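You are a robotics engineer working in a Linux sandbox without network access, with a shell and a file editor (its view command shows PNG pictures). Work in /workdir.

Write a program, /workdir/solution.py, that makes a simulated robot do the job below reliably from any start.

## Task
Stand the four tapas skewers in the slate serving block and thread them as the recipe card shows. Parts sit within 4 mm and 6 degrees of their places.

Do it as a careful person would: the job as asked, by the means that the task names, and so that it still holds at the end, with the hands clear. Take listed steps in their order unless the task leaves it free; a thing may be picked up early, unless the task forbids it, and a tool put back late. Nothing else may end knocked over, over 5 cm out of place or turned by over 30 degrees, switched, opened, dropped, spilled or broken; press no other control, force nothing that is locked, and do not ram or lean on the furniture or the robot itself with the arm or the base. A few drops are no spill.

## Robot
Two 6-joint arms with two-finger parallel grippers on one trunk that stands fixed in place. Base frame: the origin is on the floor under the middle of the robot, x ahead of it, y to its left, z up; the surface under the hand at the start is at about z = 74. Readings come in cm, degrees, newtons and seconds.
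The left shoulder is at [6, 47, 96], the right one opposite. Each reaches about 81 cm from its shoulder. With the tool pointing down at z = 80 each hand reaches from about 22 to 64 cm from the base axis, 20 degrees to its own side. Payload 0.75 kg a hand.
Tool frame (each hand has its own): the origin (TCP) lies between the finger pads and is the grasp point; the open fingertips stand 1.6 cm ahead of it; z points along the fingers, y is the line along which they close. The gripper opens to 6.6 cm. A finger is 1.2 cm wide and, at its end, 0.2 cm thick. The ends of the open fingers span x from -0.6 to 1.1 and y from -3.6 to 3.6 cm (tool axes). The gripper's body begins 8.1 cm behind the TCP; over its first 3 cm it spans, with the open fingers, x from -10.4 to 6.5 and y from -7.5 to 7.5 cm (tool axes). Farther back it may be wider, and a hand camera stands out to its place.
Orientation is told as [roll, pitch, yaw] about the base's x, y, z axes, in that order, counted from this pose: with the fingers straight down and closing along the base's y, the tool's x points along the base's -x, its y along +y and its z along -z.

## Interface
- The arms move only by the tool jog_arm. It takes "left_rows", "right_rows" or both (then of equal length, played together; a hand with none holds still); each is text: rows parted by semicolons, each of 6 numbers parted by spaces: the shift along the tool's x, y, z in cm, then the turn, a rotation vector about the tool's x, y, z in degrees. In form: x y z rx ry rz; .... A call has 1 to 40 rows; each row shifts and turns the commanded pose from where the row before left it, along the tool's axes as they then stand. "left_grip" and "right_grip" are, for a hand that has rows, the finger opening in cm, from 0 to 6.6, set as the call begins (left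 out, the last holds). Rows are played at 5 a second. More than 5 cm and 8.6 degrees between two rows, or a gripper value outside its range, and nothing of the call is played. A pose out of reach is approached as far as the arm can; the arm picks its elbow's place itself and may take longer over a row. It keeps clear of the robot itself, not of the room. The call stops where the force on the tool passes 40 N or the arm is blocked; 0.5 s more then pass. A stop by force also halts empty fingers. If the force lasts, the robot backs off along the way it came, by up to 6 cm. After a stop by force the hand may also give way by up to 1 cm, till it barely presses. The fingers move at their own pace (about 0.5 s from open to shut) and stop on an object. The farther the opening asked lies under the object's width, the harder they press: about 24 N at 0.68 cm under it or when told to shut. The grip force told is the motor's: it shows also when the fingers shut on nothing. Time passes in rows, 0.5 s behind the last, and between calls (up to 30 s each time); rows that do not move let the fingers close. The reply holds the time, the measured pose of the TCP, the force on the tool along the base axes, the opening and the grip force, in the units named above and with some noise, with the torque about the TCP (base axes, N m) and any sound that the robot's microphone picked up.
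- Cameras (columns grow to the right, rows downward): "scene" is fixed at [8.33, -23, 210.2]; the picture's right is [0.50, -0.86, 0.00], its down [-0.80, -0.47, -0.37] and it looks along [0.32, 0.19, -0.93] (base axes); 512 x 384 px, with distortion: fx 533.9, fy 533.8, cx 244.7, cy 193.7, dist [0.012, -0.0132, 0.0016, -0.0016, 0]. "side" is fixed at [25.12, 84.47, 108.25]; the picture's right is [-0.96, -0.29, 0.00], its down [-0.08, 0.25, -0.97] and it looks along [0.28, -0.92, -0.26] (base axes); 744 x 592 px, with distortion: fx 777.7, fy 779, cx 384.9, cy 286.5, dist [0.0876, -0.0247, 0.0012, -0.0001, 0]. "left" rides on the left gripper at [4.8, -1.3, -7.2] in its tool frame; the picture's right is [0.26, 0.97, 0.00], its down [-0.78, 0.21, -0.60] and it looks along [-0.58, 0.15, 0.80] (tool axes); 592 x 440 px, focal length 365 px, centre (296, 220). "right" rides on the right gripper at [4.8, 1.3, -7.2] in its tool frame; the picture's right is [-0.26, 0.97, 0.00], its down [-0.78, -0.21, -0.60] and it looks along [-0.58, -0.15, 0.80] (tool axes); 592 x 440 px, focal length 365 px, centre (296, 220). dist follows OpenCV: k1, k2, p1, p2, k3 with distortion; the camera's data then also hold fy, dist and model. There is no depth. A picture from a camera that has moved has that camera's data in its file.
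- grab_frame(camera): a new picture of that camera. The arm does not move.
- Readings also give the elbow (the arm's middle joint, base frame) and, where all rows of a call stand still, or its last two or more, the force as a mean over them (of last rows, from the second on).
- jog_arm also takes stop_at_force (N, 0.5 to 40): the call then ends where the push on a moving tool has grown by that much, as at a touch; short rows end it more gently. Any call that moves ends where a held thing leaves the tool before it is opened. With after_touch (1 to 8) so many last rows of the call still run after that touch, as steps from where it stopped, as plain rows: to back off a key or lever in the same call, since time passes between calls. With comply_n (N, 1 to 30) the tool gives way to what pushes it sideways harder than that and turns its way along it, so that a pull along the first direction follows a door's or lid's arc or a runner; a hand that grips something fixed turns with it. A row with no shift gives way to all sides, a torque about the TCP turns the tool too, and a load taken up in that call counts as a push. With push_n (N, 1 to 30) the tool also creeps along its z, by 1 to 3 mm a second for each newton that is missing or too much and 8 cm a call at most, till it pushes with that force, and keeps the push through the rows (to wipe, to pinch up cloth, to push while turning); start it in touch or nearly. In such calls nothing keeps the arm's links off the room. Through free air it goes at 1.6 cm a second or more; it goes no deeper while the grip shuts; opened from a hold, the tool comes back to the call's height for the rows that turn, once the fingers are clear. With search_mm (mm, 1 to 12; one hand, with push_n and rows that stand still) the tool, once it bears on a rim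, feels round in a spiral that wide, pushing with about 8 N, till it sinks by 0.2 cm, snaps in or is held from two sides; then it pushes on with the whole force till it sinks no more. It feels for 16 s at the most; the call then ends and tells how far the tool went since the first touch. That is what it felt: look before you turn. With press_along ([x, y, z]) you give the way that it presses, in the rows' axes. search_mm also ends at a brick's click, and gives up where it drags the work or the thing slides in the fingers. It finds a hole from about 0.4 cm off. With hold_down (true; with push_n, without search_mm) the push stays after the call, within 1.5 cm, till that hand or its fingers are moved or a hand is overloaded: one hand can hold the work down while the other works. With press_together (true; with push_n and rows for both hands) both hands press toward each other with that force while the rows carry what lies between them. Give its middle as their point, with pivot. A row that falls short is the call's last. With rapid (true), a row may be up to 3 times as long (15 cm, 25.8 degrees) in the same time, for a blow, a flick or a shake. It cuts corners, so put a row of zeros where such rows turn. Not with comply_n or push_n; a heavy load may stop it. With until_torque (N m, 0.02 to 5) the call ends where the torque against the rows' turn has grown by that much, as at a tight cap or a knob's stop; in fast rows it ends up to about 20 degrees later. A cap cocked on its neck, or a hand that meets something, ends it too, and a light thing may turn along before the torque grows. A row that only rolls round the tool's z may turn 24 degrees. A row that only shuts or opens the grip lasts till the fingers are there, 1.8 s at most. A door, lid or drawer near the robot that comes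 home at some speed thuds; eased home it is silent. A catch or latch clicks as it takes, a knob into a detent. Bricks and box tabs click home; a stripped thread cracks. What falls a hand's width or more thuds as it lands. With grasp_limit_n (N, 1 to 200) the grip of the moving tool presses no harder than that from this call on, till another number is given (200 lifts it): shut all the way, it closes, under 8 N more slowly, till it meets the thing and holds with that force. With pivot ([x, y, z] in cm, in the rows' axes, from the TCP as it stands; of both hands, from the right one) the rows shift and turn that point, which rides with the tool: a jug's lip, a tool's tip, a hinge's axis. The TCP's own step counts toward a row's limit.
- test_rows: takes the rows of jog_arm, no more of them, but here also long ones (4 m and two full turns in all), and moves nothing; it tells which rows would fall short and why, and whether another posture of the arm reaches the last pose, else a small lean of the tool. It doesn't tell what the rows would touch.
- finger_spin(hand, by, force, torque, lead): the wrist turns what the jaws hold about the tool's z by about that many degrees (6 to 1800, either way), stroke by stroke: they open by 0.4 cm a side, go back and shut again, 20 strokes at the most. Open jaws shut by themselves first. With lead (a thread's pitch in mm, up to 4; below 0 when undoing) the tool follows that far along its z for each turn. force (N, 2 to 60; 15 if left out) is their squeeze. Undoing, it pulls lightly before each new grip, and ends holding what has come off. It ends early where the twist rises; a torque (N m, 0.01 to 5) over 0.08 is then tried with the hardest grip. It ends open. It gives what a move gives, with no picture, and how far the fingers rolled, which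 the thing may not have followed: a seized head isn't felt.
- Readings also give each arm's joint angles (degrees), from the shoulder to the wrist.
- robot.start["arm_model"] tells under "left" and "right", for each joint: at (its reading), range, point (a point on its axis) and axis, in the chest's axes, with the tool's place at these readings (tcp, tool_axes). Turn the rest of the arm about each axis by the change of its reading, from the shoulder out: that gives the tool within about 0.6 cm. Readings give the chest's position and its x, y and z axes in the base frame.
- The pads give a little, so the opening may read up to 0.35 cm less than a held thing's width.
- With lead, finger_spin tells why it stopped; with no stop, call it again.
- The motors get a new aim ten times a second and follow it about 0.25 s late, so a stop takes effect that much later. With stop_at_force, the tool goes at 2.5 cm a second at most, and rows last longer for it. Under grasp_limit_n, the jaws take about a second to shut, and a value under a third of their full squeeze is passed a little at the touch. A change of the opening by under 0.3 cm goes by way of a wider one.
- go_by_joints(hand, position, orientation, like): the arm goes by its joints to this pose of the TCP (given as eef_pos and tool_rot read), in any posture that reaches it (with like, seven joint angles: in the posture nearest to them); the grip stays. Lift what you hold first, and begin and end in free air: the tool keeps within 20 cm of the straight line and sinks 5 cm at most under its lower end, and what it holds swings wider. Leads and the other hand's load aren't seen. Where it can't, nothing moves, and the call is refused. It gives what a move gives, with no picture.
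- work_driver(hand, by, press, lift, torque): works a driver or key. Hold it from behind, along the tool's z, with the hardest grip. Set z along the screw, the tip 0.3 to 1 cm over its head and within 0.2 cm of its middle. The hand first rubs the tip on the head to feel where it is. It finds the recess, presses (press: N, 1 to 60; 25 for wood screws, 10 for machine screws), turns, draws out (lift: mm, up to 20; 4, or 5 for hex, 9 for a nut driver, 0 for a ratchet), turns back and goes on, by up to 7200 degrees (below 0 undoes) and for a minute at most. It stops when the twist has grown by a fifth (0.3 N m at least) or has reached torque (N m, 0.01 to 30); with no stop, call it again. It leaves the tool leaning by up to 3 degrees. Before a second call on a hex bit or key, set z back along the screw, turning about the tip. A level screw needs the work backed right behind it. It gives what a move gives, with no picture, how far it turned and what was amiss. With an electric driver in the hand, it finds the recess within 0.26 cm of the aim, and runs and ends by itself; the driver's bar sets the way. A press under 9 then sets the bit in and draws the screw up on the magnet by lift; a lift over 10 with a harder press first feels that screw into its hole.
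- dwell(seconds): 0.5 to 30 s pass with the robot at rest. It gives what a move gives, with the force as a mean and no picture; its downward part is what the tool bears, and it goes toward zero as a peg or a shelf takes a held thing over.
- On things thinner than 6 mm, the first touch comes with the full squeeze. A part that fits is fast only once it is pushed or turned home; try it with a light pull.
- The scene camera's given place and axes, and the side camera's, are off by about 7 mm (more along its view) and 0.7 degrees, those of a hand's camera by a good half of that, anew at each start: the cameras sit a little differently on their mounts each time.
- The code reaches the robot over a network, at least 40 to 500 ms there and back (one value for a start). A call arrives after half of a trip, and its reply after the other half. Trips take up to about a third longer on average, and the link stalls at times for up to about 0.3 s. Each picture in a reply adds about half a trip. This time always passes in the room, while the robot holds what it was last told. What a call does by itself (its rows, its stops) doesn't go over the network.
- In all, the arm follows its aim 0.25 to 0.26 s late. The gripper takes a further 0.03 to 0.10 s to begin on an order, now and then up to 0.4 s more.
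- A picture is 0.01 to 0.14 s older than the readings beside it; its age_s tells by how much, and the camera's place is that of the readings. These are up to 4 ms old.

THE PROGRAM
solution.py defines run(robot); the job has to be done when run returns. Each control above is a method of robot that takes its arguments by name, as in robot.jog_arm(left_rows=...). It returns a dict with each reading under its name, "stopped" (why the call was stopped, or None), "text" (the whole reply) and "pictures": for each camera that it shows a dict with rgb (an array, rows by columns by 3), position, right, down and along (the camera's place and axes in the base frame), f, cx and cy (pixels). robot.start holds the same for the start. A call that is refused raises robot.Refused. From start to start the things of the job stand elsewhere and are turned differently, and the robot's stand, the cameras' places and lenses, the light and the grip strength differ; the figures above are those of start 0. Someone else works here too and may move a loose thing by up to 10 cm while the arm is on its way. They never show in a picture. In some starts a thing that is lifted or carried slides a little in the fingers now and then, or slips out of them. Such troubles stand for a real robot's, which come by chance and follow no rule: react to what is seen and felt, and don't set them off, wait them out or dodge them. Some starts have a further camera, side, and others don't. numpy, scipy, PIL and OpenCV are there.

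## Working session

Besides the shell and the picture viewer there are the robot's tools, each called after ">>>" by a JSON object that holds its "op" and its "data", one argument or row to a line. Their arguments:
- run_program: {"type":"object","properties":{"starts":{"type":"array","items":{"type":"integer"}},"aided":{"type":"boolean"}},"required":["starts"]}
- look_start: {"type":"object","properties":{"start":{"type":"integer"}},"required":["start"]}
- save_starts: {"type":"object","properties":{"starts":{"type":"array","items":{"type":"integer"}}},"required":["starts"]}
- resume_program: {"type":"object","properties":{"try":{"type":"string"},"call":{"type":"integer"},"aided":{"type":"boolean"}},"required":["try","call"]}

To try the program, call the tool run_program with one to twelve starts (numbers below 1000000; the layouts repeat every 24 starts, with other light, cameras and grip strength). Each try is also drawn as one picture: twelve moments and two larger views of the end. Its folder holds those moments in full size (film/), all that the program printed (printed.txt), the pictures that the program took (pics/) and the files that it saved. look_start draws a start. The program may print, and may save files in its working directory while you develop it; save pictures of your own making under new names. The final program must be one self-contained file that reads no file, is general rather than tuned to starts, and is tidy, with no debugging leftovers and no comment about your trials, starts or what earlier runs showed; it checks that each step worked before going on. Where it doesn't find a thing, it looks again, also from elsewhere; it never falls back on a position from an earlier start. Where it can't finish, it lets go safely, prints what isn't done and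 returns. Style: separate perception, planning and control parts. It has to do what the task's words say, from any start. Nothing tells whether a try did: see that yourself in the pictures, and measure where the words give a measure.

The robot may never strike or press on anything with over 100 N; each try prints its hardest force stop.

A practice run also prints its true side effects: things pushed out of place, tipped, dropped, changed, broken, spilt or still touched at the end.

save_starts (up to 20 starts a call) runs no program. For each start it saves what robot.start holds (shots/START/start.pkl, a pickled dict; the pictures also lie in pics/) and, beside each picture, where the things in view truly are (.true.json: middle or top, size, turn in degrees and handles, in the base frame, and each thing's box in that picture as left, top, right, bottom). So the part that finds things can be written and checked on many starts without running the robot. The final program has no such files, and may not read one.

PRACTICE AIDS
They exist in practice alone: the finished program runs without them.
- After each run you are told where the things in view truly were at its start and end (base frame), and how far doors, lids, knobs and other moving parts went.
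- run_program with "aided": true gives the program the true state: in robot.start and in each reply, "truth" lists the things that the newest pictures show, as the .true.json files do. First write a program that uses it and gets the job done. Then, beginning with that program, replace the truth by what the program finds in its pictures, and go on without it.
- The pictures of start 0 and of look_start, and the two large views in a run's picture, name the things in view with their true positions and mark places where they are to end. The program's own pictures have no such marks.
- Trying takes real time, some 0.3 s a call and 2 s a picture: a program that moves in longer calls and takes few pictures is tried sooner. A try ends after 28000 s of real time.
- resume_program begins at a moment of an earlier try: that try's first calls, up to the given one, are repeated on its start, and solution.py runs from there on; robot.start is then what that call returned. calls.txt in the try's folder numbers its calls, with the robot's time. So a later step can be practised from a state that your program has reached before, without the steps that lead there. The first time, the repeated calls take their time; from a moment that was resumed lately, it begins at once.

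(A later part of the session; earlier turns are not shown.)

```bash
cd /workdir; cat src/10_geometry.py src/20_models.py src/30_views.py
```

```text
import copy
import itertools
from collections import Counter, namedtuple

import cv2
import numpy as np
from scipy.spatial import ConvexHull, KDTree
from scipy.spatial.transform import Rotation

# =============================================================================
# Geometry: rigid frames (4 x 4 matrices; cm and radians) and the arm's linkage
# =============================================================================

UP = np.array([0.0, 0.0, 1.0])
HANDS = ("left", "right")
TOOL_DOWN = np.diag([-1.0, 1.0, -1.0])
SHOULDER = {"left": np.array([6.0, 47.0, 96.0]), "right": np.array([6.0, -47.0, 96.0])}
UPPER_ARM = np.array([5.955, 0.0, 30.0])
FOREARM = 30.0
HAND_LENGTH = 19.974
LINK_TO_TOOL = np.array([[0.0, 0.0, 1.0], [0.0, 1.0, 0.0], [-1.0, 0.0, 0.0]])


def unit(v):
    v = np.asarray(v, float)
    return v / np.maximum(np.linalg.norm(v, axis=-1, keepdims=True), 1e-12)


def excess(value, scale):
    return (np.maximum(value, 0.0) / scale) ** 2


def about(axis, angle):
    """Rotation matrices about coordinate axis 0, 1 or 2."""
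    angle = np.asarray(angle, float)
    i, j = (axis + 1) % 3, (axis + 2) % 3
    matrix = np.zeros(angle.shape + (3, 3))
    matrix[..., axis, axis] = 1.0
    matrix[..., i, i] = matrix[..., j, j] = np.cos(angle)
    matrix[..., j, i] = np.sin(angle)
    matrix[..., i, j] = -np.sin(angle)
    return matrix


def turn(vector):
    return Rotation.from_rotvec(vector).as_matrix()


def turn_vector(matrix):
    return Rotation.from_matrix(matrix).as_rotvec()


def turn_between(a, b):
    """The smallest rotation that takes direction a to direction b."""
    axis = np.cross(a, b)
    return turn(unit(axis) * np.arctan2(np.linalg.norm(axis), np.dot(a, b)))


def frame(position=(0.0, 0.0, 0.0), rotation=np.eye(3)):
    position, rotation = np.asarray(position, float), np.asarray(rotation, float)
    pose = np.zeros(np.broadcast_shapes(position.shape[:-1], rotation.shape[:-2]) + (4, 4))
    pose[..., :3, :3], pose[..., :3, 3], pose[..., 3, 3] = rotation, position, 1.0
    return pose


def place(pose):
    return pose[..., :3, 3]


def axes(pose):
    return pose[..., :3, :3]


def inverse(pose):
    back = np.swapaxes(axes(pose), -1, -2)
    return frame(-(back @ place(pose)[..., None])[..., 0], back)


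def carry(pose, points):
    """Points given in a frame (or in each of several), expressed outside it."""
    return points @ np.swapaxes(axes(pose), -1, -2) + place(pose)[..., None, :]


def shifted(pose, offset):
    return frame(place(pose) + offset, axes(pose))


def nudge(twist):
    """The frame for a small turn (first three numbers) and shift (last three)."""
    return frame(twist[..., 3:], turn(twist[..., :3]))


def twist_of(pose):
    return np.concatenate([turn_vector(axes(pose)), place(pose)], axis=-1)


def between(start, end, fractions):
    """Poses on the straight way from start to end."""
    fractions = np.asarray(fractions, float)[:, None]
    swing = turn_vector(axes(end) @ axes(start).T)
    return frame(place(start) + fractions * (place(end) - place(start)), turn(fractions * swing) @ axes(start))


def gap(a, b):
    """Distance and angle between two poses."""
    return np.linalg.norm(place(a) - place(b)), np.linalg.norm(turn_vector(axes(a).T @ axes(b)))


def heading_of(vector):
    return np.arctan2(vector[..., 1], vector[..., 0])


def tilt_of(pose):
    """Angle between a frame's z axis and the vertical, whichever end is up."""
    return np.arccos(np.clip(np.abs(pose[..., 2, 2]), 0.0, 1.0))


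def leaning(heading, lean, bank):
    """Tool axes with the fingers leaning from straight down toward a heading, and banked to one side."""
    return about(2, heading) @ about(0, bank) @ about(1, -lean) @ TOOL_DOWN


def pose_from_reading(position, angles):
    return frame(position, Rotation.from_euler("xyz", angles, degrees=True).as_matrix() @ TOOL_DOWN)


def reading_angles(pose):
    return Rotation.from_matrix(axes(pose) @ TOOL_DOWN).as_euler("xyz", degrees=True)


def linkage(hand, joints):
    """Elbow, wrist, the forearm's axes and the tool's pose for given joint angles."""
    upper = about(2, joints[..., 0]) @ about(1, joints[..., 1])
    elbow = SHOULDER[hand] + upper @ UPPER_ARM
    fore = upper @ about(1, joints[..., 2])
    wrist = elbow + FOREARM * fore[..., 0]
    last = fore @ about(0, joints[..., 3]) @ about(1, joints[..., 4]) @ about(0, joints[..., 5])
    return elbow, wrist, fore, frame(wrist + HAND_LENGTH * last[..., 0], last @ LINK_TO_TOOL)


def forward(hand, joints):
    return linkage(hand, joints)[3]


def wrist_offset(hand, pose):
    return place(pose) - HAND_LENGTH * pose[..., :3, 2] - SHOULDER[hand]


def backward(hand, pose):
    """Joint angles (elbow up) for a tool pose; the arm is stretched where it is out of reach."""
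    wrist = wrist_offset(hand, pose)
    span, upper = np.linalg.norm(wrist, axis=-1), np.linalg.norm(UPPER_ARM)
    waist = heading_of(wrist)
    rise = np.arcsin(wrist[..., 2] / span)
    at_shoulder = np.arccos(np.clip((upper**2 + span**2 - FOREARM**2) / (2 * upper * span), -1, 1))
    at_wrist = np.arccos(np.clip((FOREARM**2 + span**2 - upper**2) / (2 * FOREARM * span), -1, 1))
    shoulder = np.arctan2(UPPER_ARM[2], UPPER_ARM[0]) - rise - at_shoulder
    droop = at_wrist - rise
    rest = np.swapaxes(about(2, waist) @ about(1, droop), -1, -2) @ axes(pose) @ LINK_TO_TOOL.T
    return np.stack([waist, shoulder, droop - shoulder, np.arctan2(rest[..., 1, 0], -rest[..., 2, 0]),
                     np.arccos(np.clip(rest[..., 0, 0], -1, 1)), np.arctan2(rest[..., 0, 1], rest[..., 0, 2])], -1)


def gravity_load(hand, joints):
    """The weight's torque on each joint, as a share of what it is with the arm stretched."""
    elbow, wrist, fore, tool = linkage(hand, joints)
    across = fore[..., 1]
    wrist_across = (fore @ about(0, joints[..., 3]))[..., 1]
    hand_mass = wrist + 0.45 * (place(tool) - wrist)
    fore_mass = 0.5 * (elbow + wrist)

    def torque(axis, pivot, mass_place):
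        return np.sum(np.cross(mass_place - pivot, -UP) * axis, -1)

    base = SHOULDER[hand]
    load = np.zeros(joints.shape)
    load[..., 1] = (0.4 * torque(across, base, elbow) + 0.75 * torque(across, base, fore_mass)
                    + torque(across, base, hand_mass)) / 115.0
    load[..., 2] = (0.75 * torque(across, elbow, fore_mass) + torque(across, elbow, hand_mass)) / 50.0
    load[..., 3] = torque(fore[..., 0], wrist, hand_mass) / 9.0
    load[..., 4] = torque(wrist_across, wrist, hand_mass) / 9.0
    return load


class Convex:
    """A convex body given by its corners."""

    def __init__(self, corners):
        self.corners = np.asarray(corners, float)
        planes = np.unique(ConvexHull(self.corners).equations.round(5), axis=0)
        self.normals, self.offsets = planes[:, :3], planes[:, 3]

    def distance(self, points):
        """A lower bound on the distance from the body; negative inside."""
        heights = self.normals @ points.reshape(-1, 3).T + self.offsets[:, None]
        return heights.max(0).reshape(points.shape[:-1])

    def cuts(self, eye, points, margin=0.0):
        """Whether the sight lines from an eye to points pass through the body."""
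        start = eye @ self.normals.T + self.offsets - margin
        slope = (points - eye) @ self.normals.T
        slope = np.where(np.abs(slope) < 1e-9, 1e-9, slope)
        crossing = -start / slope
        enters = np.where(slope < 0, crossing, 0.0).max(-1)
        leaves = np.where(slope > 0, crossing, 1.0).min(-1)
        return enters < leaves


def box_corners(x, y, z):
    return np.array(list(itertools.product(x, y, z)), float)




# =============================================================================
# Models: the recipe, the things on the table and the gripper
# =============================================================================

TABLE = 74.0
# The card's steps 2 to 5: one layer after another, each from the leftmost hole to the rightmost.
RECIPE = (("skewer", "skewer", "skewer", "skewer"),
          ("chorizo", "gherkin", "chorizo", "gherkin"),
          ("manchego", "onion", "manchego", "onion"),
          ("olive", "tomato", "olive", "tomato"))
PIECES = ("chorizo", "gherkin", "manchego", "onion", "olive", "tomato")
SLABS = ("card", "block", "rack", "board")
BLOCK_HOLES = (-9.0, -3.0, 3.0, 9.0)
RACK_HOLES = (-6.3, -2.1, 2.1, 6.3)
# Heights on a skewer count from the middle of its collar.
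PEG_END, PEG_MIDDLE, COLLAR_TOP, SKEWER_TIP = -3.0, -2.1, 1.0, 9.2
COLLAR_IN_BLOCK, COLLAR_IN_RACK = 4.4, 3.8
BORE, POINT_LENGTH = 0.39, 1.7


def ring(radius, height=0.0, count=32):
    angles = np.arange(count) * 2 * np.pi / count
    return np.stack([radius * np.cos(angles), radius * np.sin(angles), np.full(count, height)], -1)


def square(half, height, rounding):
    """Corners of a square with rounded corners."""
    quarter = ring(rounding, height, 16)[:5] + [half - rounding, half - rounding, 0.0]
    return np.concatenate([quarter @ about(2, k * np.pi / 2).T for k in range(4)])


def turned(profile, count=32):
    return np.concatenate([ring(radius, height, count) for radius, height in profile])


def spread(starts, ends, spacing):
    """Evenly spaced points on line segments, and the segment that each lies on."""
    counts = np.maximum(1, np.round(np.linalg.norm(ends - starts, axis=1) / spacing)).astype(int)
    owner = np.repeat(np.arange(len(starts)), counts)
    fraction = (np.arange(len(owner)) - np.repeat(np.cumsum(counts) - counts, counts) + 0.5) / counts[owner]
    return starts[owner] + fraction[:, None] * (ends - starts)[owner], owner


def mesh_edges(corners):
    """The edges of a convex body: their two ends and the normals of the faces on either side."""
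    hull = ConvexHull(corners)
    face, slot = np.nonzero(hull.neighbors > np.arange(len(hull.simplices))[:, None])
    first, second = hull.equations[face, :3], hull.equations[hull.neighbors[face, slot], :3]
    bent = np.sum(first * second, 1) < 0.9999
    starts, ends = corners[hull.simplices[face, (slot + 1) % 3]], corners[hull.simplices[face, (slot + 2) % 3]]
    return starts[bent], ends[bent], first[bent], second[bent]


class Shape:
    """A kind of thing: its convex parts, and points on the edges that can show in a picture.

    Marks are closed lines on a face (a bore's rim, a brass ring), each with that face's normal.
    """

    def __init__(self, name, parts, marks=(), spacing=0.12, creased=False):
        self.name, self.spacing = name, spacing
        self.parts = [Convex(corners) for corners in parts]
        self.corners = np.concatenate(parts)
        self.half = np.abs(self.corners).max(0)
        self.extent = np.linalg.norm(self.corners, axis=1).max()
        lines = [mesh_edges(corners) for corners in parts]
        lines += [(loop, np.roll(loop, -1, 0)) + (np.tile(normal, (len(loop), 1)),) * 2 for loop, normal in marks]
        starts, ends, first, second = (np.concatenate(column) for column in zip(*lines))
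        source = np.repeat(np.arange(len(lines)), [len(line[0]) for line in lines])
        self.points, owner = spread(starts, ends, spacing)
        self.tangents, self.first, self.second = unit(ends - starts)[owner], first[owner], second[owner]
        self.part = source[owner]
        self.marked = self.part >= len(parts)
        self.sharp = self.marked | (creased & (self.part == 0) & (np.sum(self.first * self.second, 1) < 0.7))
        self.skin = self.points[np.unique(np.round(self.points / 0.7), axis=0, return_index=True)[1]]
        self.beads = np.array([[0.0, 0.0, 0.0, self.extent]] if len(parts) == 1 else
                              [[0.0, 0.0, height, 0.7] for height in np.arange(PEG_END + 0.5, SKEWER_TIP)])


def bored(name, corners, rim):
    """A piece of food with a bore along its z axis."""
    top = corners[:, 2].max()
    return Shape(name, [corners], [(rim + top * UP, UP), (rim[::-1] - top * UP, -UP)])


def barrel(name, *profile):
    """A round piece, given by radii and heights from its middle to either end."""
    return bored(name, turned(sorted({(radius, side * height) for radius, height in profile for side in (-1, 1)})), ring(BORE))


def slab(name, length, width, height, marks=()):
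    corners = box_corners((-length / 2, length / 2), (-width / 2, width / 2), (0.0, height))
    return Shape(name, [corners], marks, spacing=0.4, creased=True)


COLLAR = turned([(0.64, -0.96), (0.69, -0.91), (0.69, 0.91), (0.64, 0.96)])
PEG = turned([(0.31, PEG_END), (0.405, PEG_END + 0.15), (0.405, -0.96)], 16)
SHAPES = {shape.name: shape for shape in (
    barrel("chorizo", (1.5, 0.53), (1.42, 0.65)),
    barrel("gherkin", (1.2, 0.78), (1.11, 0.9)),
    barrel("onion", (1.1, 0.0), (1.075, 0.33), (1.005, 0.62), (0.895, 0.83), (0.715, 0.95)),
    barrel("tomato", (1.4, 0.0), (1.35, 0.42), (1.25, 0.78), (1.1, 1.04), (0.89, 1.2)),
    barrel("olive", (1.0, 0.0), (0.985, 0.42), (0.925, 0.78), (0.845, 1.04), (0.67, 1.2)),
    bored("manchego", np.concatenate([square(half, side * height, half - 0.735) for side in (-1, 1)
                                      for half, height in ((1.035, 0.89), (0.945, 1.0))]), square(BORE, 0.0, 0.08)),
    Shape("skewer", [COLLAR, PEG, turned([(0.15, COLLAR_TOP), (0.15, SKEWER_TIP - 0.7), (0.02, SKEWER_TIP)], 16)]),
    Shape("handle", [COLLAR, PEG]),
    Shape("point", [turned([(0.15, -0.3), (0.15, 1.0), (0.02, POINT_LENGTH)], 16)]),
    slab("block", 26.0, 8.0, 3.4, [(ring(0.77, 3.4) + [along, 0.0, 0.0], UP) for along in BLOCK_HOLES]),
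    slab("rack", 16.8, 4.0, 2.3),
    slab("board", 19.0, 14.0, 1.2),
    Shape("card", [box_corners((0.0, 0.3), (-21.0, 21.0), (0.0, 29.7)) @ about(1, np.radians(30)).T],
          spacing=0.7, creased=True))}


class Thing:
    """Something on the table or in a hand, where it is believed to be."""

    def __init__(self, name, pose):
        self.name, self.shape, self.pose = name, SHAPES[name], pose
        self.put_aside, self.failed_picks = False, []

    def bodies(self):
        return [(part, self.pose) for part in self.shape.parts]


# The finger on the tool's +y side, with y counted from its pad at the tip.
FINGER = np.array([[0.8, 0.0, 1.66], [-0.17, 0.0, 1.66], [0.8, 0.22, 1.66], [-0.17, 0.22, 1.66],
                   [1.9, 0.55, -4.0], [-2.2, 0.55, -4.0], [1.9, 2.62, -4.0], [-2.2, 2.62, -4.0]])
FINGER_ROOT = np.concatenate([box_corners((-2.45, 2.45), (0.8, 2.6), (-8.1, -4.25)),
                              box_corners((-2.1, 2.1), (3.0,), (-8.1, -4.4))])
# Stretches of the finger's outline as its hand's camera sees it, and the way that is outward there.
FINGER_OUTLINE = (((0.603, -0.002, 1.658), (0.023, -0.006, 1.652), (0.0, -1.0, 1.0), 8),
                  ((-0.252, 0.014, 1.424), (-1.992, 0.495, -3.435), (0.0, -1.0, 0.0), 30),
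                  ((0.845, 0.315, 1.427), (1.371, 1.407, -1.136), (1.0, 0.0, 0.3), 24))
FINGER_BODIES = (Convex(FINGER), Convex(FINGER_ROOT))
# The fingers' rail, the hand camera, the bracket opposite it and the wrist.
PALM = (Convex(box_corners((-3.0, 3.0), (-7.6, 7.6), (-10.7, -7.8))),
        Convex([(x, y, z) for x, z in ((3.0, -8.5), (5.4, -6.8), (6.5, -8.1), (5.2, -9.2)) for y in (-2.4, 2.4)]),
        Convex(np.concatenate([box_corners((-10.5, -3.0), (-2.8, 2.8), (-13.5, -9.3)),
                               box_corners((-12.2,), (-2.8, 2.8), (-13.5, -11.0))])),
        Convex(box_corners((-4.5, 4.5), (-5.0, 5.0), (-23.0, -10.0))))
LIMB = Convex(box_corners((-4.0, 34.0), (-5.0, 5.0), (-5.0, 5.0)))
PEDESTAL = Convex(box_corners((-30.0, 17.7), (-80.0, 80.0), (0.0, 83.7)))
WIDEST = 6.6


def finger_frames(opening):
    """Where each finger is in the tool's frame; the second is the first one's mirror image."""
    return [frame((0.0, side * opening / 2, 0.0), np.diag([1.0, side, 1.0])) for side in (1.0, -1.0)]


def finger_bodies(tool, opening):
    return [(body, tool @ finger) for finger in finger_frames(opening) for body in FINGER_BODIES]


def arm_bodies(hand, joints, opening):
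    elbow, _, fore, tool = linkage(hand, joints)
    upper = frame(SHOULDER[hand], turn_between(fore[:, 0], unit(elbow - SHOULDER[hand])) @ fore)
    return [(LIMB, upper), (LIMB, frame(elbow, fore))] + [(body, tool) for body in PALM] + finger_bodies(tool, opening)


# =============================================================================
# Perception: pictures, colours and edges
# =============================================================================

# Each colour is a stroke in the plane of log(red / green) and log(green / blue), counted from the
# table's wood: its two ends, its width, and the range of log brightness.
COLOURS = {"wood": ((-0.04, -0.05), (0.05, 0.1), 0.04, (-1.4, 0.5)),
           "block": ((-0.22, -0.37), (-0.04, -0.14), 0.06, (-1.8, 0.05)),
           "rack": ((0.15, -0.2), (0.35, 0.0), 0.08, (-2.0, -0.45)),
           "board": ((-0.2, -0.3), (-0.1, -0.15), 0.06, (-0.3, 0.9)),
           "card": ((-0.2, -0.3), (-0.08, -0.15), 0.06, (-0.2, 0.9)),
           "skewer": ((0.0, 0.0), (0.12, 0.2), 0.08, (-1.4, 0.6)),
           "onion": ((-0.2, -0.3), (-0.06, -0.06), 0.05, (-1.0, 0.9)),
           "manchego": ((-0.11, 0.05), (0.04, 0.45), 0.05, (-1.2, 0.8)),
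           "olive": ((-0.2, 0.25), (-0.13, 0.8), 0.06, (-1.7, 0.5)),
           "gherkin": ((-0.22, 0.05), (-0.36, 0.45), 0.07, (-2.2, 0.6)),
           "chorizo": ((0.4, -0.22), (0.9, 0.05), 0.12, (-2.6, -0.1)),
           "tomato": ((0.95, -0.05), (1.35, 0.5), 0.14, (-2.6, -0.1))}
TONES = np.array([[0.0, 1.0, 0.0], [1.0, -1.0, 1.0], [0.0, 0.0, -1.0]], np.float32)
OPPONENTS = np.array([[0.35, 1.0, 0.7], [0.5, -1.0, 0.7], [0.15, 0.0, -1.4]], np.float32)


def tones(rgb):
    """Log brightness, log(red / green) and log(green / blue)."""
    return np.log(np.asarray(rgb, np.float32) + 6.0) @ TONES


def likeness(tone, name):
    """From 0 to 1: how well tones, counted from the wood's, fit a thing's colour."""
    start, end, width, (darkest, brightest) = COLOURS[name]
    stroke = np.subtract(end, start, dtype=np.float32)
    hue = tone[..., 1:] - np.float32(start)
    hue = hue - np.clip(hue @ stroke / (stroke @ stroke), 0.0, 1.0)[..., None] * stroke
    light = tone[..., 0] - np.clip(tone[..., 0], darkest, brightest)
    return np.exp(-0.5 * (np.sum(hue * hue, -1) / width**2 + (light / 0.15) ** 2))


def commonest(tone):
    """The tone that most of the given ones gather round."""
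    centre = np.median(tone, axis=0)
    for width in (0.15, 0.1, 0.07, 0.05):
        distance = np.linalg.norm(tone[:, 1:] - centre[1:], axis=1)
        centre = np.median(tone[distance <= max(width, np.percentile(distance, 10))], axis=0)
    return centre


def camera_pose(picture):
    left, _, right = np.linalg.svd(np.column_stack([picture["right"], picture["down"], picture["along"]]))
    return frame(picture["position"], left @ right)


class View:
    """One picture, with its lens, the camera's pose and the bodies of the robot that are in the way."""

    def __init__(self, picture):
        self.rgb = cv2.GaussianBlur(np.ascontiguousarray(picture["rgb"]), (0, 0), 0.6)
        self.size = np.array(self.rgb.shape[1::-1])
        self.focal = np.array([picture["f"], picture.get("fy", picture["f"])])
        self.centre = np.array([picture["cx"], picture["cy"]]) - 0.5
        self.radial = picture.get("dist", (0.0, 0.0))[:2]
        self.pose = camera_pose(picture)
        self.wood = np.zeros(3, np.float32)
        self.screens = []
        self.joints = self.tool = self.opening = None

    def pixels(self, local):
        """Pixels of points in the camera's frame."""
        flat = np.clip(local[..., :2] / np.maximum(local[..., 2:], 1e-3), -3.0, 3.0)
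        away = np.minimum(np.sum(flat * flat, -1, keepdims=True), 1.0)
        pixels = flat * (1.0 + self.radial[0] * away + self.radial[1] * away**2) * self.focal + self.centre
        return np.where(local[..., 2:] > 1.0, pixels, -1000.0)

    def project(self, points):
        return self.pixels((points - place(self.pose)) @ axes(self.pose))

    def scale(self, point):
        """Pixels to the centimetre at a point."""
        return self.focal[0] / max(2.0, (point - place(self.pose)) @ self.pose[:3, 2])

    def within(self, pixels, border=3.0):
        return np.all((pixels > border) & (pixels < self.size - 1 - border), -1)

    def shows(self, points, bodies=(), margin=0.15):
        """Whether points are in the picture, with neither the robot nor the given bodies before them."""
        seen = self.within(self.project(points))
        for group, beyond in ((self.screens, abs(margin)), (bodies, margin)):
            for body, pose in group:
                if seen.any():
                    local = (np.vstack([place(self.pose), points[seen]]) - place(pose)) @ axes(pose)
                    seen[seen] = ~body.cuts(local[0], local[1:], beyond)
        return seen

    def sample(self, pixels, image=None):
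        """The colours (or another image's values) at any array of pixels."""
        image = self.rgb if image is None else image
        count = pixels[..., 0].size
        grid = np.zeros((count // 1024 + 1, 1024, 2), np.float32)
        grid.reshape(-1, 2)[:count] = pixels.reshape(-1, 2)
        values = cv2.remap(image, grid, None, cv2.INTER_LINEAR, borderMode=cv2.BORDER_REPLICATE)
        values = values.reshape((-1,) + image.shape[2:])[:count]
        return values.reshape(pixels.shape[:-1] + image.shape[2:]).astype(np.float32)

    def tone(self, pixels):
        return tones(self.sample(pixels)) - self.wood

    def contrast(self, pixels, normals):
        """The strength of an edge at each pixel, across the given normals."""
        ahead, behind = self.sample(pixels + 1.2 * normals), self.sample(pixels - 1.2 * normals)
        return np.linalg.norm((ahead - behind) @ OPPONENTS, axis=-1) / (0.25 * (ahead + behind).max(-1) + 15.0)

    def find_edges(self, pixels, normals, reach):
        """The offset of the clearest edge near each pixel along its normal, and that edge's strength."""
        step = 0.5 if reach <= 6 else 1.0
        offsets = np.arange(-reach - 3 * step, reach + 3.1 * step, step)
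        across = pixels[:, None] + offsets[:, None] * normals[:, None]
        along = (normals[:, ::-1] * [1.0, -1.0])[:, None]
        profile = sum(self.sample(across + side * along) for side in (-1.5, 0.0, 1.5)) / 3.0
        change = (profile[:, 4:] + profile[:, 3:-1] - profile[:, 1:-3] - profile[:, :-4]) @ OPPONENTS
        slope = np.linalg.norm(change, axis=-1) * 0.4 / step
        strength = slope / (0.5 * profile[:, 2:-2].max(-1) + 15.0)
        offsets = offsets[3:-3]
        peaks = (slope[:, 1:-1] >= slope[:, :-2]) & (slope[:, 1:-1] > slope[:, 2:])
        merit = peaks * np.sqrt(strength[:, 1:-1]) * np.exp(-0.7 * (offsets / reach) ** 2)
        rows, best = np.arange(len(pixels)), merit.argmax(1)
        before, top, after = (slope[rows, best + k] for k in range(3))
        fraction = np.clip(0.5 * (before - after) / np.minimum(before - 2 * top + after, -1e-6), -0.5, 0.5)
        return offsets[best] + step * fraction, strength[rows, best + 1] * peaks[rows, best]


Outline = namedtuple("Outline", "points pixels normals zooms outer marked")
Sighting = namedtuple("Sighting", "points pixels normals weights")
FAINTEST_EDGE = 0.06


def outline(shape, pose, view, bodies=()):
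    """Points of a thing (in its own frame) that should show as edges, with their pixels and normals.

    The zoom of a point tells how much nearer to the camera it is than the thing's origin.
    """
    seen_from = inverse(view.pose) @ pose
    eye = place(inverse(seen_from))
    sight = unit(eye - shape.points)
    first, second = np.sum(shape.first * sight, 1), np.sum(shape.second * sight, 1)
    outer = (first > 0) != (second > 0)
    index = np.flatnonzero(outer | (shape.sharp & (np.minimum(first, second) > 0.17)))
    pixels = view.pixels(carry(seen_from, shape.points[index]))
    inside = view.within(pixels)
    index, pixels = index[inside], pixels[inside]
    if len(index):
        cells = np.floor(pixels / max(2.0, shape.spacing * view.scale(place(pose))))
        index = index[np.unique(cells @ [1.0, 1000.0], return_index=True)[1]]
        index = index[view.shows(carry(pose, shape.points[index]), bodies, 0.07)]
    for number, part in enumerate(shape.parts if len(shape.parts) > 1 else ()):
        index = index[(shape.part[index] == number) | ~part.cuts(eye, shape.points[index], 0.04)]
    across = np.cross(shape.tangents[index], sight[index])
    outward = shape.first[index] * np.abs(second[index, None]) + shape.second[index] * np.abs(first[index, None])
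    across = np.where(outer[index, None], outward, across)
    local = carry(seen_from, shape.points[index])
    return Outline(shape.points[index], view.pixels(local), unit(across @ axes(seen_from)[:2].T),
                   np.clip(seen_from[2, 3] / local[:, 2:], 1.0, 4.0), outer[index], shape.marked[index])


def sight_edges(view, lines, reach, shift=(0.0, 0.0)):
    """Where the edges of an outline are found in the picture."""
    pixels = lines.pixels + shift
    offsets, strength = view.find_edges(pixels, lines.normals * lines.zooms, reach)
    weights = np.clip((strength - FAINTEST_EDGE) / (2 * FAINTEST_EDGE), 0.0, 1.0)
    return Sighting(lines.points, pixels + offsets[:, None] * lines.normals * lines.zooms,
                    lines.normals / lines.zooms, weights)


def misses(view, seen_from, sighting):
    """Pixels by which a thing, posed so in the camera's frame, misses its sighted edges."""
    return np.sum((view.pixels(carry(seen_from, sighting.points)) - sighting.pixels) * sighting.normals, -1)


def settle(residuals, start, spread, weights, softness, rounds=3):
    """Robust least squares about a start that is known to within the given spreads.

    The function for the residuals takes a stack of parameter vectors.
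    """
    values, steps = np.array(start, float), 1e-4 * np.eye(len(start))
    for _ in range(rounds):
        probes = residuals(np.vstack([values, values + steps]))
        slopes = (probes[1:] - probes[0]) / 1e-4
        trust = weights / (1.0 + (probes[0] / softness) ** 2) / softness**2
        normal = (slopes * trust) @ slopes.T + np.diag(1.0 / spread**2)
        values -= np.linalg.solve(normal, slopes @ (trust * probes[0]) + values / spread**2)
    return values
```

```bash
cd /workdir; cat src/32_fitting.py src/35_calibration.py src/36_close.py
```

```text
# =============================================================================
# Perception: fitting a thing's pose to pictures
# =============================================================================

Fit = namedtuple("Fit", "pose edges colour")


def leeway(tilt, yaw, sideways, height):
    """How far a pose may be off: turns in degrees and shifts in cm."""
    return np.array([*np.radians([tilt, tilt, yaw]), sideways, sideways, height]) + 1e-4


def best_shift(view, thing, lines, reach):
    """The shift in the picture, up to a reach in pixels, at which an outline fits best."""
    some = slice(None, None, max(1, len(lines.pixels) // 60))
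    pixels, normals, outer = lines.pixels[some], lines.normals[some], lines.outer[some]
    depth = np.clip(0.25 * view.scale(place(thing.pose)), 2.0, 5.0) * normals[outer]
    shift, step = np.zeros(2), max(1.0, reach / 10)
    while step >= 0.7:
        steps = np.arange(-(reach // step), reach // step + 1) * step
        shifts = shift + np.stack(np.meshgrid(steps, steps), -1).reshape(-1, 2)
        at = pixels + shifts[:, None]
        seen = view.within(at)
        contrast = view.contrast(at, normals * max(1.0, step / 2.5))
        merit = np.mean(contrast / (contrast + 2 * FAINTEST_EDGE) * seen, 1)
        if outer.any() and thing.name != "skewer":
            wide = depth * max(1.0, step / 3)
            inside, outside = (likeness(view.tone(at[:, outer] + side * wide), thing.name) for side in (-1, 1))
            merit += 0.6 * np.mean((inside - outside) * seen[:, outer], 1)
        shift, reach, step = shifts[merit.argmax()], step, step / 2
    return shift


def edges_shown(thing, view, lines, shift=(0.0, 0.0)):
    """From 0 to 1 for each point of an outline: whether the picture has an edge there."""
    offsets, strength = view.find_edges(lines.pixels + shift, lines.normals * lines.zooms, 3)
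    tolerance = max(1.0, 0.05 * view.scale(place(thing.pose)))
    return np.clip(strength / FAINTEST_EDGE - 1.0, 0.0, 1.0) * np.exp(-0.5 * (offsets / tolerance) ** 2)


def colour_shown(thing, view, lines, shift):
    """From 0 to 1 for each point of an outline: whether the thing's colour lies inside it."""
    depth = np.clip(0.3 * view.scale(place(thing.pose)), 2.0, 8.0)
    return likeness(view.tone((lines.pixels + shift - depth * lines.normals)[lines.outer]), thing.name)


def agreement(thing, view, bodies=()):
    """The share of a thing's expected edges that a view shows; 0 if too few are in sight."""
    lines = outline(thing.shape, thing.pose, view, bodies)
    return np.mean(edges_shown(thing, view, lines)) if len(lines.points) >= 8 else 0.0


def fit(thing, views, spread, search=0.0, bodies=(), slack=0.03, pivot=None, reaches=(0.25, 0.14, 0.08)):
    """The pose near a thing's believed one that best fits the edges in some views.

    The spread tells how far the belief may be off in the pivot's frame, the search how far to look
    for the thing in each picture and the slack how far each camera may be off, both in cm.
    """
    pivot = frame(place(thing.pose)) if pivot is None else pivot
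    relative = inverse(pivot) @ thing.pose
    trial, shifts = Thing(thing.name, thing.pose), {}
    for view in views:
        lines = outline(thing.shape, thing.pose, view, bodies)
        if len(lines.points) >= 10:
            reach = search * view.scale(place(thing.pose))
            shifts[view] = best_shift(view, thing, lines, reach) if search else np.zeros(2)
    slack = np.broadcast_to(slack, len(views))[[view in shifts for view in views]]
    views = list(shifts)
    if not views:
        return Fit(thing.pose, 0.0, 0.0)
    scales = np.array([view.scale(place(thing.pose)) for view in views])
    spread = np.concatenate([spread, np.repeat(0.4 + slack * scales, 2)])
    values = np.zeros(len(spread))
    for reach in reaches:
        sightings = [sight_edges(view, outline(thing.shape, trial.pose, view, bodies), max(2.0, reach * scale),
                                 shifts[view]) for view, scale in zip(views, scales)]
        if not values.any():
            values[6:] = np.concatenate(list(shifts.values()))

        def residuals(probe):
            pose = pivot @ nudge(probe[:, :6]) @ relative
            return np.concatenate([misses(view, inverse(view.pose) @ pose, sighting)
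                                   + probe[:, 6 + 2 * k:8 + 2 * k] @ sighting.normals.T
                                   for k, (view, sighting) in enumerate(zip(views, sightings))], -1)

        weights = np.concatenate([0.3 * sighting.weights for sighting in sightings])
        values = settle(residuals, values, spread, weights, max(0.6, 0.3 * reach * scales.mean()))
        trial.pose = pivot @ nudge(values[:6]) @ relative
        shifts = dict(zip(views, values[6:].reshape(-1, 2)))
    shown = [(view, outline(thing.shape, trial.pose, view, bodies)) for view in views]
    edges = np.concatenate([edges_shown(trial, view, lines, shifts[view]) for view, lines in shown])
    colour = np.concatenate([colour_shown(trial, view, lines, shifts[view]) for view, lines in shown])
    return Fit(trial.pose, edges.sum() / (len(edges) + 3), colour.sum() / (len(colour) + 1))


# =============================================================================
# Perception: where the tools and their cameras truly are
# =============================================================================

class Calibration:
    """How an arm's readings relate to the true poses of its tool and its camera.

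    The errors are six joint offsets, the give of four joints under the arm's weight, a shift of the
    shoulder, and a turn and a shift of the camera on its mount.
    """

    SPREAD = np.concatenate([np.radians([0.8] * 3 + [2.5] * 3 + [0.6] * 4), [0.3] * 3,
                             np.radians([0.35] * 3), [0.25, 0.25, 0.7]])
    MOUNT = slice(13, 19)

    def __init__(self, hand, nominal_mount, lens):
        self.hand, self.nominal_mount, self.lens = hand, nominal_mount, lens
        self.errors = np.zeros(len(self.SPREAD))
        self.wood = np.zeros(3, np.float32)

    def deflection(self, joints, errors):
        give = np.zeros(errors.shape[:-1] + (6,))
        give[..., 1:5] = errors[..., 6:10]
        return errors[..., :6] + give * gravity_load(self.hand, joints)

    def tool(self, joints, errors=None):
        errors = self.errors if errors is None else errors
        return shifted(forward(self.hand, joints + self.deflection(joints, errors)), errors[..., 10:13])

    def mount(self, errors=None):
        return self.nominal_mount @ nudge((self.errors if errors is None else errors)[..., self.MOUNT])

    def joints_for(self, tool):
        """The joint readings at which the tool truly has a pose."""
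        true = backward(self.hand, shifted(tool, -self.errors[10:13]))
        return true - self.deflection(true - self.errors[:6], self.errors)

    def span(self, tool):
        """How far the wrist is from the shoulder at a tool pose."""
        return np.linalg.norm(wrist_offset(self.hand, shifted(tool, -self.errors[10:13])), axis=-1)

    def view(self, picture, joints, opening):
        view = View(picture)
        view.joints, view.opening = joints, opening
        return self.situate(view)

    def situate(self, view):
        """Puts a view of this hand's camera where it truly was."""
        view.tool, view.wood = self.tool(view.joints), self.wood
        view.pose, view.screens = view.tool @ self.mount(), finger_bodies(view.tool, view.opening)
        return view


def table_tone(views):
    """The tone of the table's wood in one camera's views."""
    spots = np.stack(np.meshgrid(np.arange(24.0, 70.0), np.arange(-45.0, 45.0), [TABLE]), -1).reshape(-1, 3)
    return commonest(np.concatenate([tones(view.sample(view.project(spots[view.shows(spots, margin=0.8)])))
                                     for view in views]))


def sight_fingers(calibration, views):
    """Finds the fingers' outline, which stays put while the table moves behind it, and fits the mount to it."""
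    view = views[0]
    steady = np.percentile([other.rgb[..., 0] for other in views], 75, axis=0).astype(np.float32)
    stretches = [(np.linspace(start, end, count), np.tile(np.subtract(end, start), (count, 1)),
                  np.tile(outward, (count, 1))) for start, end, outward, count in FINGER_OUTLINE]
    points, tangents, outward = (np.concatenate(column) for column in zip(*stretches))
    fingers = finger_frames(view.opening)
    points = np.concatenate([carry(finger, points) for finger in fingers])
    tangents, outward = (np.concatenate([ways @ axes(finger) for finger in fingers]) for ways in (tangents, outward))
    errors, sighting = np.zeros(6), None
    for reach in (45, 25, 10, 5, 3):
        seen_from = inverse(calibration.nominal_mount @ nudge(errors))
        local = carry(seen_from, points)
        across = np.cross(tangents @ axes(seen_from).T, local)
        normals = unit(across[:, :2] * np.sign(np.sum(across * (outward @ axes(seen_from).T), 1))[:, None])
        offsets = np.arange(-reach - 2.0, reach + 2.1, 0.25)
        pixels = view.pixels(local)[:, None] + offsets[:, None] * normals[:, None]
        profile = view.sample(pixels, steady)
        rise = (profile[:, 8:] - profile[:, :-8]) * (profile[:, :-8] < 0.6 * np.median(steady[:120]))
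        rise = cv2.GaussianBlur(rise * view.within(pixels[:, 4:-4]), (9, 1), 2.0)
        found = pixels[np.arange(len(points)), rise.argmax(1) + 4]
        sighting = Sighting(points, found, normals, 1.0 * (rise.max(1) > 12.0))
        errors = settle(lambda trial: misses(view, inverse(calibration.nominal_mount @ nudge(trial)), sighting),
                        errors, Calibration.SPREAD[Calibration.MOUNT], 0.2 * sighting.weights, max(0.5, reach / 6), 6)
    calibration.errors[Calibration.MOUNT] = errors
    return sighting


def flat_nudge(values):
    """The frame for a shift along the table and a turn about the vertical."""
    return frame(values * [1.0, 1.0, 0.0], about(2, values[..., 2]))


def adjust(calibrations, block, views, fingers, sightings, softness):
    """Fits the arms' errors and the block's pose to the sightings of the block and of the fingers."""
    count, origin = len(Calibration.SPREAD), block.pose

    def residuals(trial):
        pose, rows = origin @ flat_nudge(trial[:, :3]), []
        for number, hand in enumerate(HANDS):
            errors = trial[:, 3 + number * count:][:, :count]
            mount = calibrations[hand].mount(errors)
            rows.append(misses(views[hand][0], inverse(mount), fingers[hand]))
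            for view, sighting in sightings[hand]:
                camera = calibrations[hand].tool(view.joints, errors) @ mount
                rows.append(misses(view, inverse(camera) @ pose, sighting))
        return np.concatenate(rows, -1)

    weights = np.concatenate([part for hand in HANDS for part in
                              [3.0 * fingers[hand].weights] + [sighting.weights for _, sighting in sightings[hand]]])
    start = np.concatenate([np.zeros(3)] + [calibrations[hand].errors for hand in HANDS])
    spread = np.concatenate([[3.0, 3.0, 0.1], Calibration.SPREAD, Calibration.SPREAD])
    values = settle(residuals, start, spread, 0.1 * weights, softness, 5)
    block.pose = origin @ flat_nudge(values[:3])
    for number, hand in enumerate(HANDS):
        calibrations[hand].errors = values[3 + number * count:][:count]
        for view in views[hand]:
            calibrations[hand].situate(view)


def calibrate(calibrations, block, views):
    """Calibrates both arms on their views of the block. Returns the share of its edges that fit, by hand."""
    fingers = {}
    for hand in HANDS:
        calibrations[hand].errors[:] = 0.0
        calibrations[hand].wood = table_tone(views[hand])
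        fingers[hand] = sight_fingers(calibrations[hand], views[hand])
        for view in views[hand]:
            calibrations[hand].situate(view)
    for search, reach in ((70, 12), (30, 8), (0, 6), (0, 3), (0, 2)):
        sightings = {hand: [] for hand in HANDS}
        for hand, view in ((hand, view) for hand in HANDS for view in views[hand]):
            lines = outline(block.shape, block.pose, view)
            if len(lines.points) > 30:
                shift = best_shift(view, block, lines, search) if search else (0.0, 0.0)
                sightings[hand].append((view, sight_edges(view, lines, reach, shift)))
        adjust(calibrations, block, views, fingers, sightings, reach / 4)
    return {hand: np.median([agreement(block, view) for view in views[hand]]) for hand in HANDS}


# =============================================================================
# Perception: things in the hand and right before it
# =============================================================================

def is_lying(thing):
    return tilt_of(thing.pose) > np.radians(15)


def own_heading(thing):
    """The heading that tells how a thing is turned; round things that stand have none to tell."""
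    if is_lying(thing):
        return heading_of(thing.pose[:3, 2])
    return heading_of(thing.pose[:3, 0]) if thing.name == "manchego" else 0.0


def off_square(angle):
    """An angle less the nearest multiple of a quarter turn."""
    return (angle + np.pi / 4) % (np.pi / 2) - np.pi / 4


def pressed_side(load):
    """The direction, in a load's own frame, along which the pads press it."""
    across = load.pose[1, :3]
    if load.name == "manchego" or abs(across[2]) > 0.8:
        return np.sign(across) * (np.abs(across) == np.abs(across).max())
    return unit(across * [1.0, 1.0, 0.0])


def pressed_width(load):
    return np.ptp(load.shape.parts[0].corners @ pressed_side(load))


def fit_held(load, view):
    """The find of a load, which is posed in the tool's frame and may have slid or turned between the pads."""
    centre = place(load.pose) * [1.0, 0.0, 1.0]
    squared = turn_between(axes(load.pose) @ pressed_side(load), [0.0, 1.0, 0.0]) @ axes(load.pose)
    swung = about(1, np.radians([8, -8, 18, -18, 32, -32, 50, -50, 70, -70, 90])) @ squared
    spread, best = np.array([*np.radians([3.0, 6.0, 3.0]), 0.25, 0.06, 0.25]), None
    for rotation, search in itertools.product([squared, axes(load.pose), *swung], (0.3, 1.0)):
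        guess = Thing(load.name, view.tool @ frame(centre, rotation))
        found = fit(guess, [view], spread, search, slack=0.0, pivot=view.tool @ frame(centre))
        best = found if best is None or found.edges > best.edges + 0.04 else best
        if best.edges > CERTAIN:
            break
    # One picture tells little of distance, so a load that has not moved across the line of sight keeps most of it.
    pose = inverse(view.tool) @ best.pose
    sight, shift = unit(centre - place(inverse(view.tool) @ view.pose)), place(pose) - centre
    if np.linalg.norm(np.cross(sight, shift)) < 0.2:
        pose = shifted(pose, -0.65 * (shift @ sight) * sight)
    return Find(best.edges, Thing(load.name, pose))


def along_axis(thing, height):
    """The point at a height on a thing's own axis."""
    return place(thing.pose) + height * thing.pose[:3, 2]


def fit_standing(skewer, views, bodies, slack=0.03):
    """The fit of a skewer that stands in a hole, upright or leaning as far as the hole lets it."""
    foot, best = frame(along_axis(skewer, PEG_MIDDLE)), None
    leans = np.radians(np.concatenate([np.zeros((1, 3)), ring(4.5, count=8), ring(8.0, count=12)]))
    for pose in [skewer.pose, *(foot @ frame(rotation=turn(leans)) @ frame(-PEG_MIDDLE * UP))]:
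        found = fit(Thing("skewer", pose), views, leeway(2.0, 0.0, 0.2, 0.12), 0.35, bodies, slack, foot, (0.12, 0.1, 0.07))
        best = found if best is None or found.edges > best.edges + 0.02 else best
        if best.edges > CERTAIN:
            break
    return best


def fit_seated(thing, views, bodies):
    """The find of a thing that should sit in a hole or on a skewer, a cube at whichever turn."""
    if thing.name == "skewer":
        best = fit_standing(thing, views, bodies)
    else:
        turns = np.radians(np.arange(0.0, 90.0, 15.0 if thing.name == "manchego" else 90.0))
        spread = leeway(2.5, 8.0 * (thing.name == "manchego"), 0.35, 0.12)
        best = max((fit(Thing(thing.name, thing.pose @ frame(rotation=about(2, angle))), views, spread, search, bodies)
                    for angle in turns for search in (0.3, 0.8)), key=lambda found: found.edges)
    return Find(best.edges * min(1.0, 0.5 + best.colour / 0.2), Thing(thing.name, best.pose))
```

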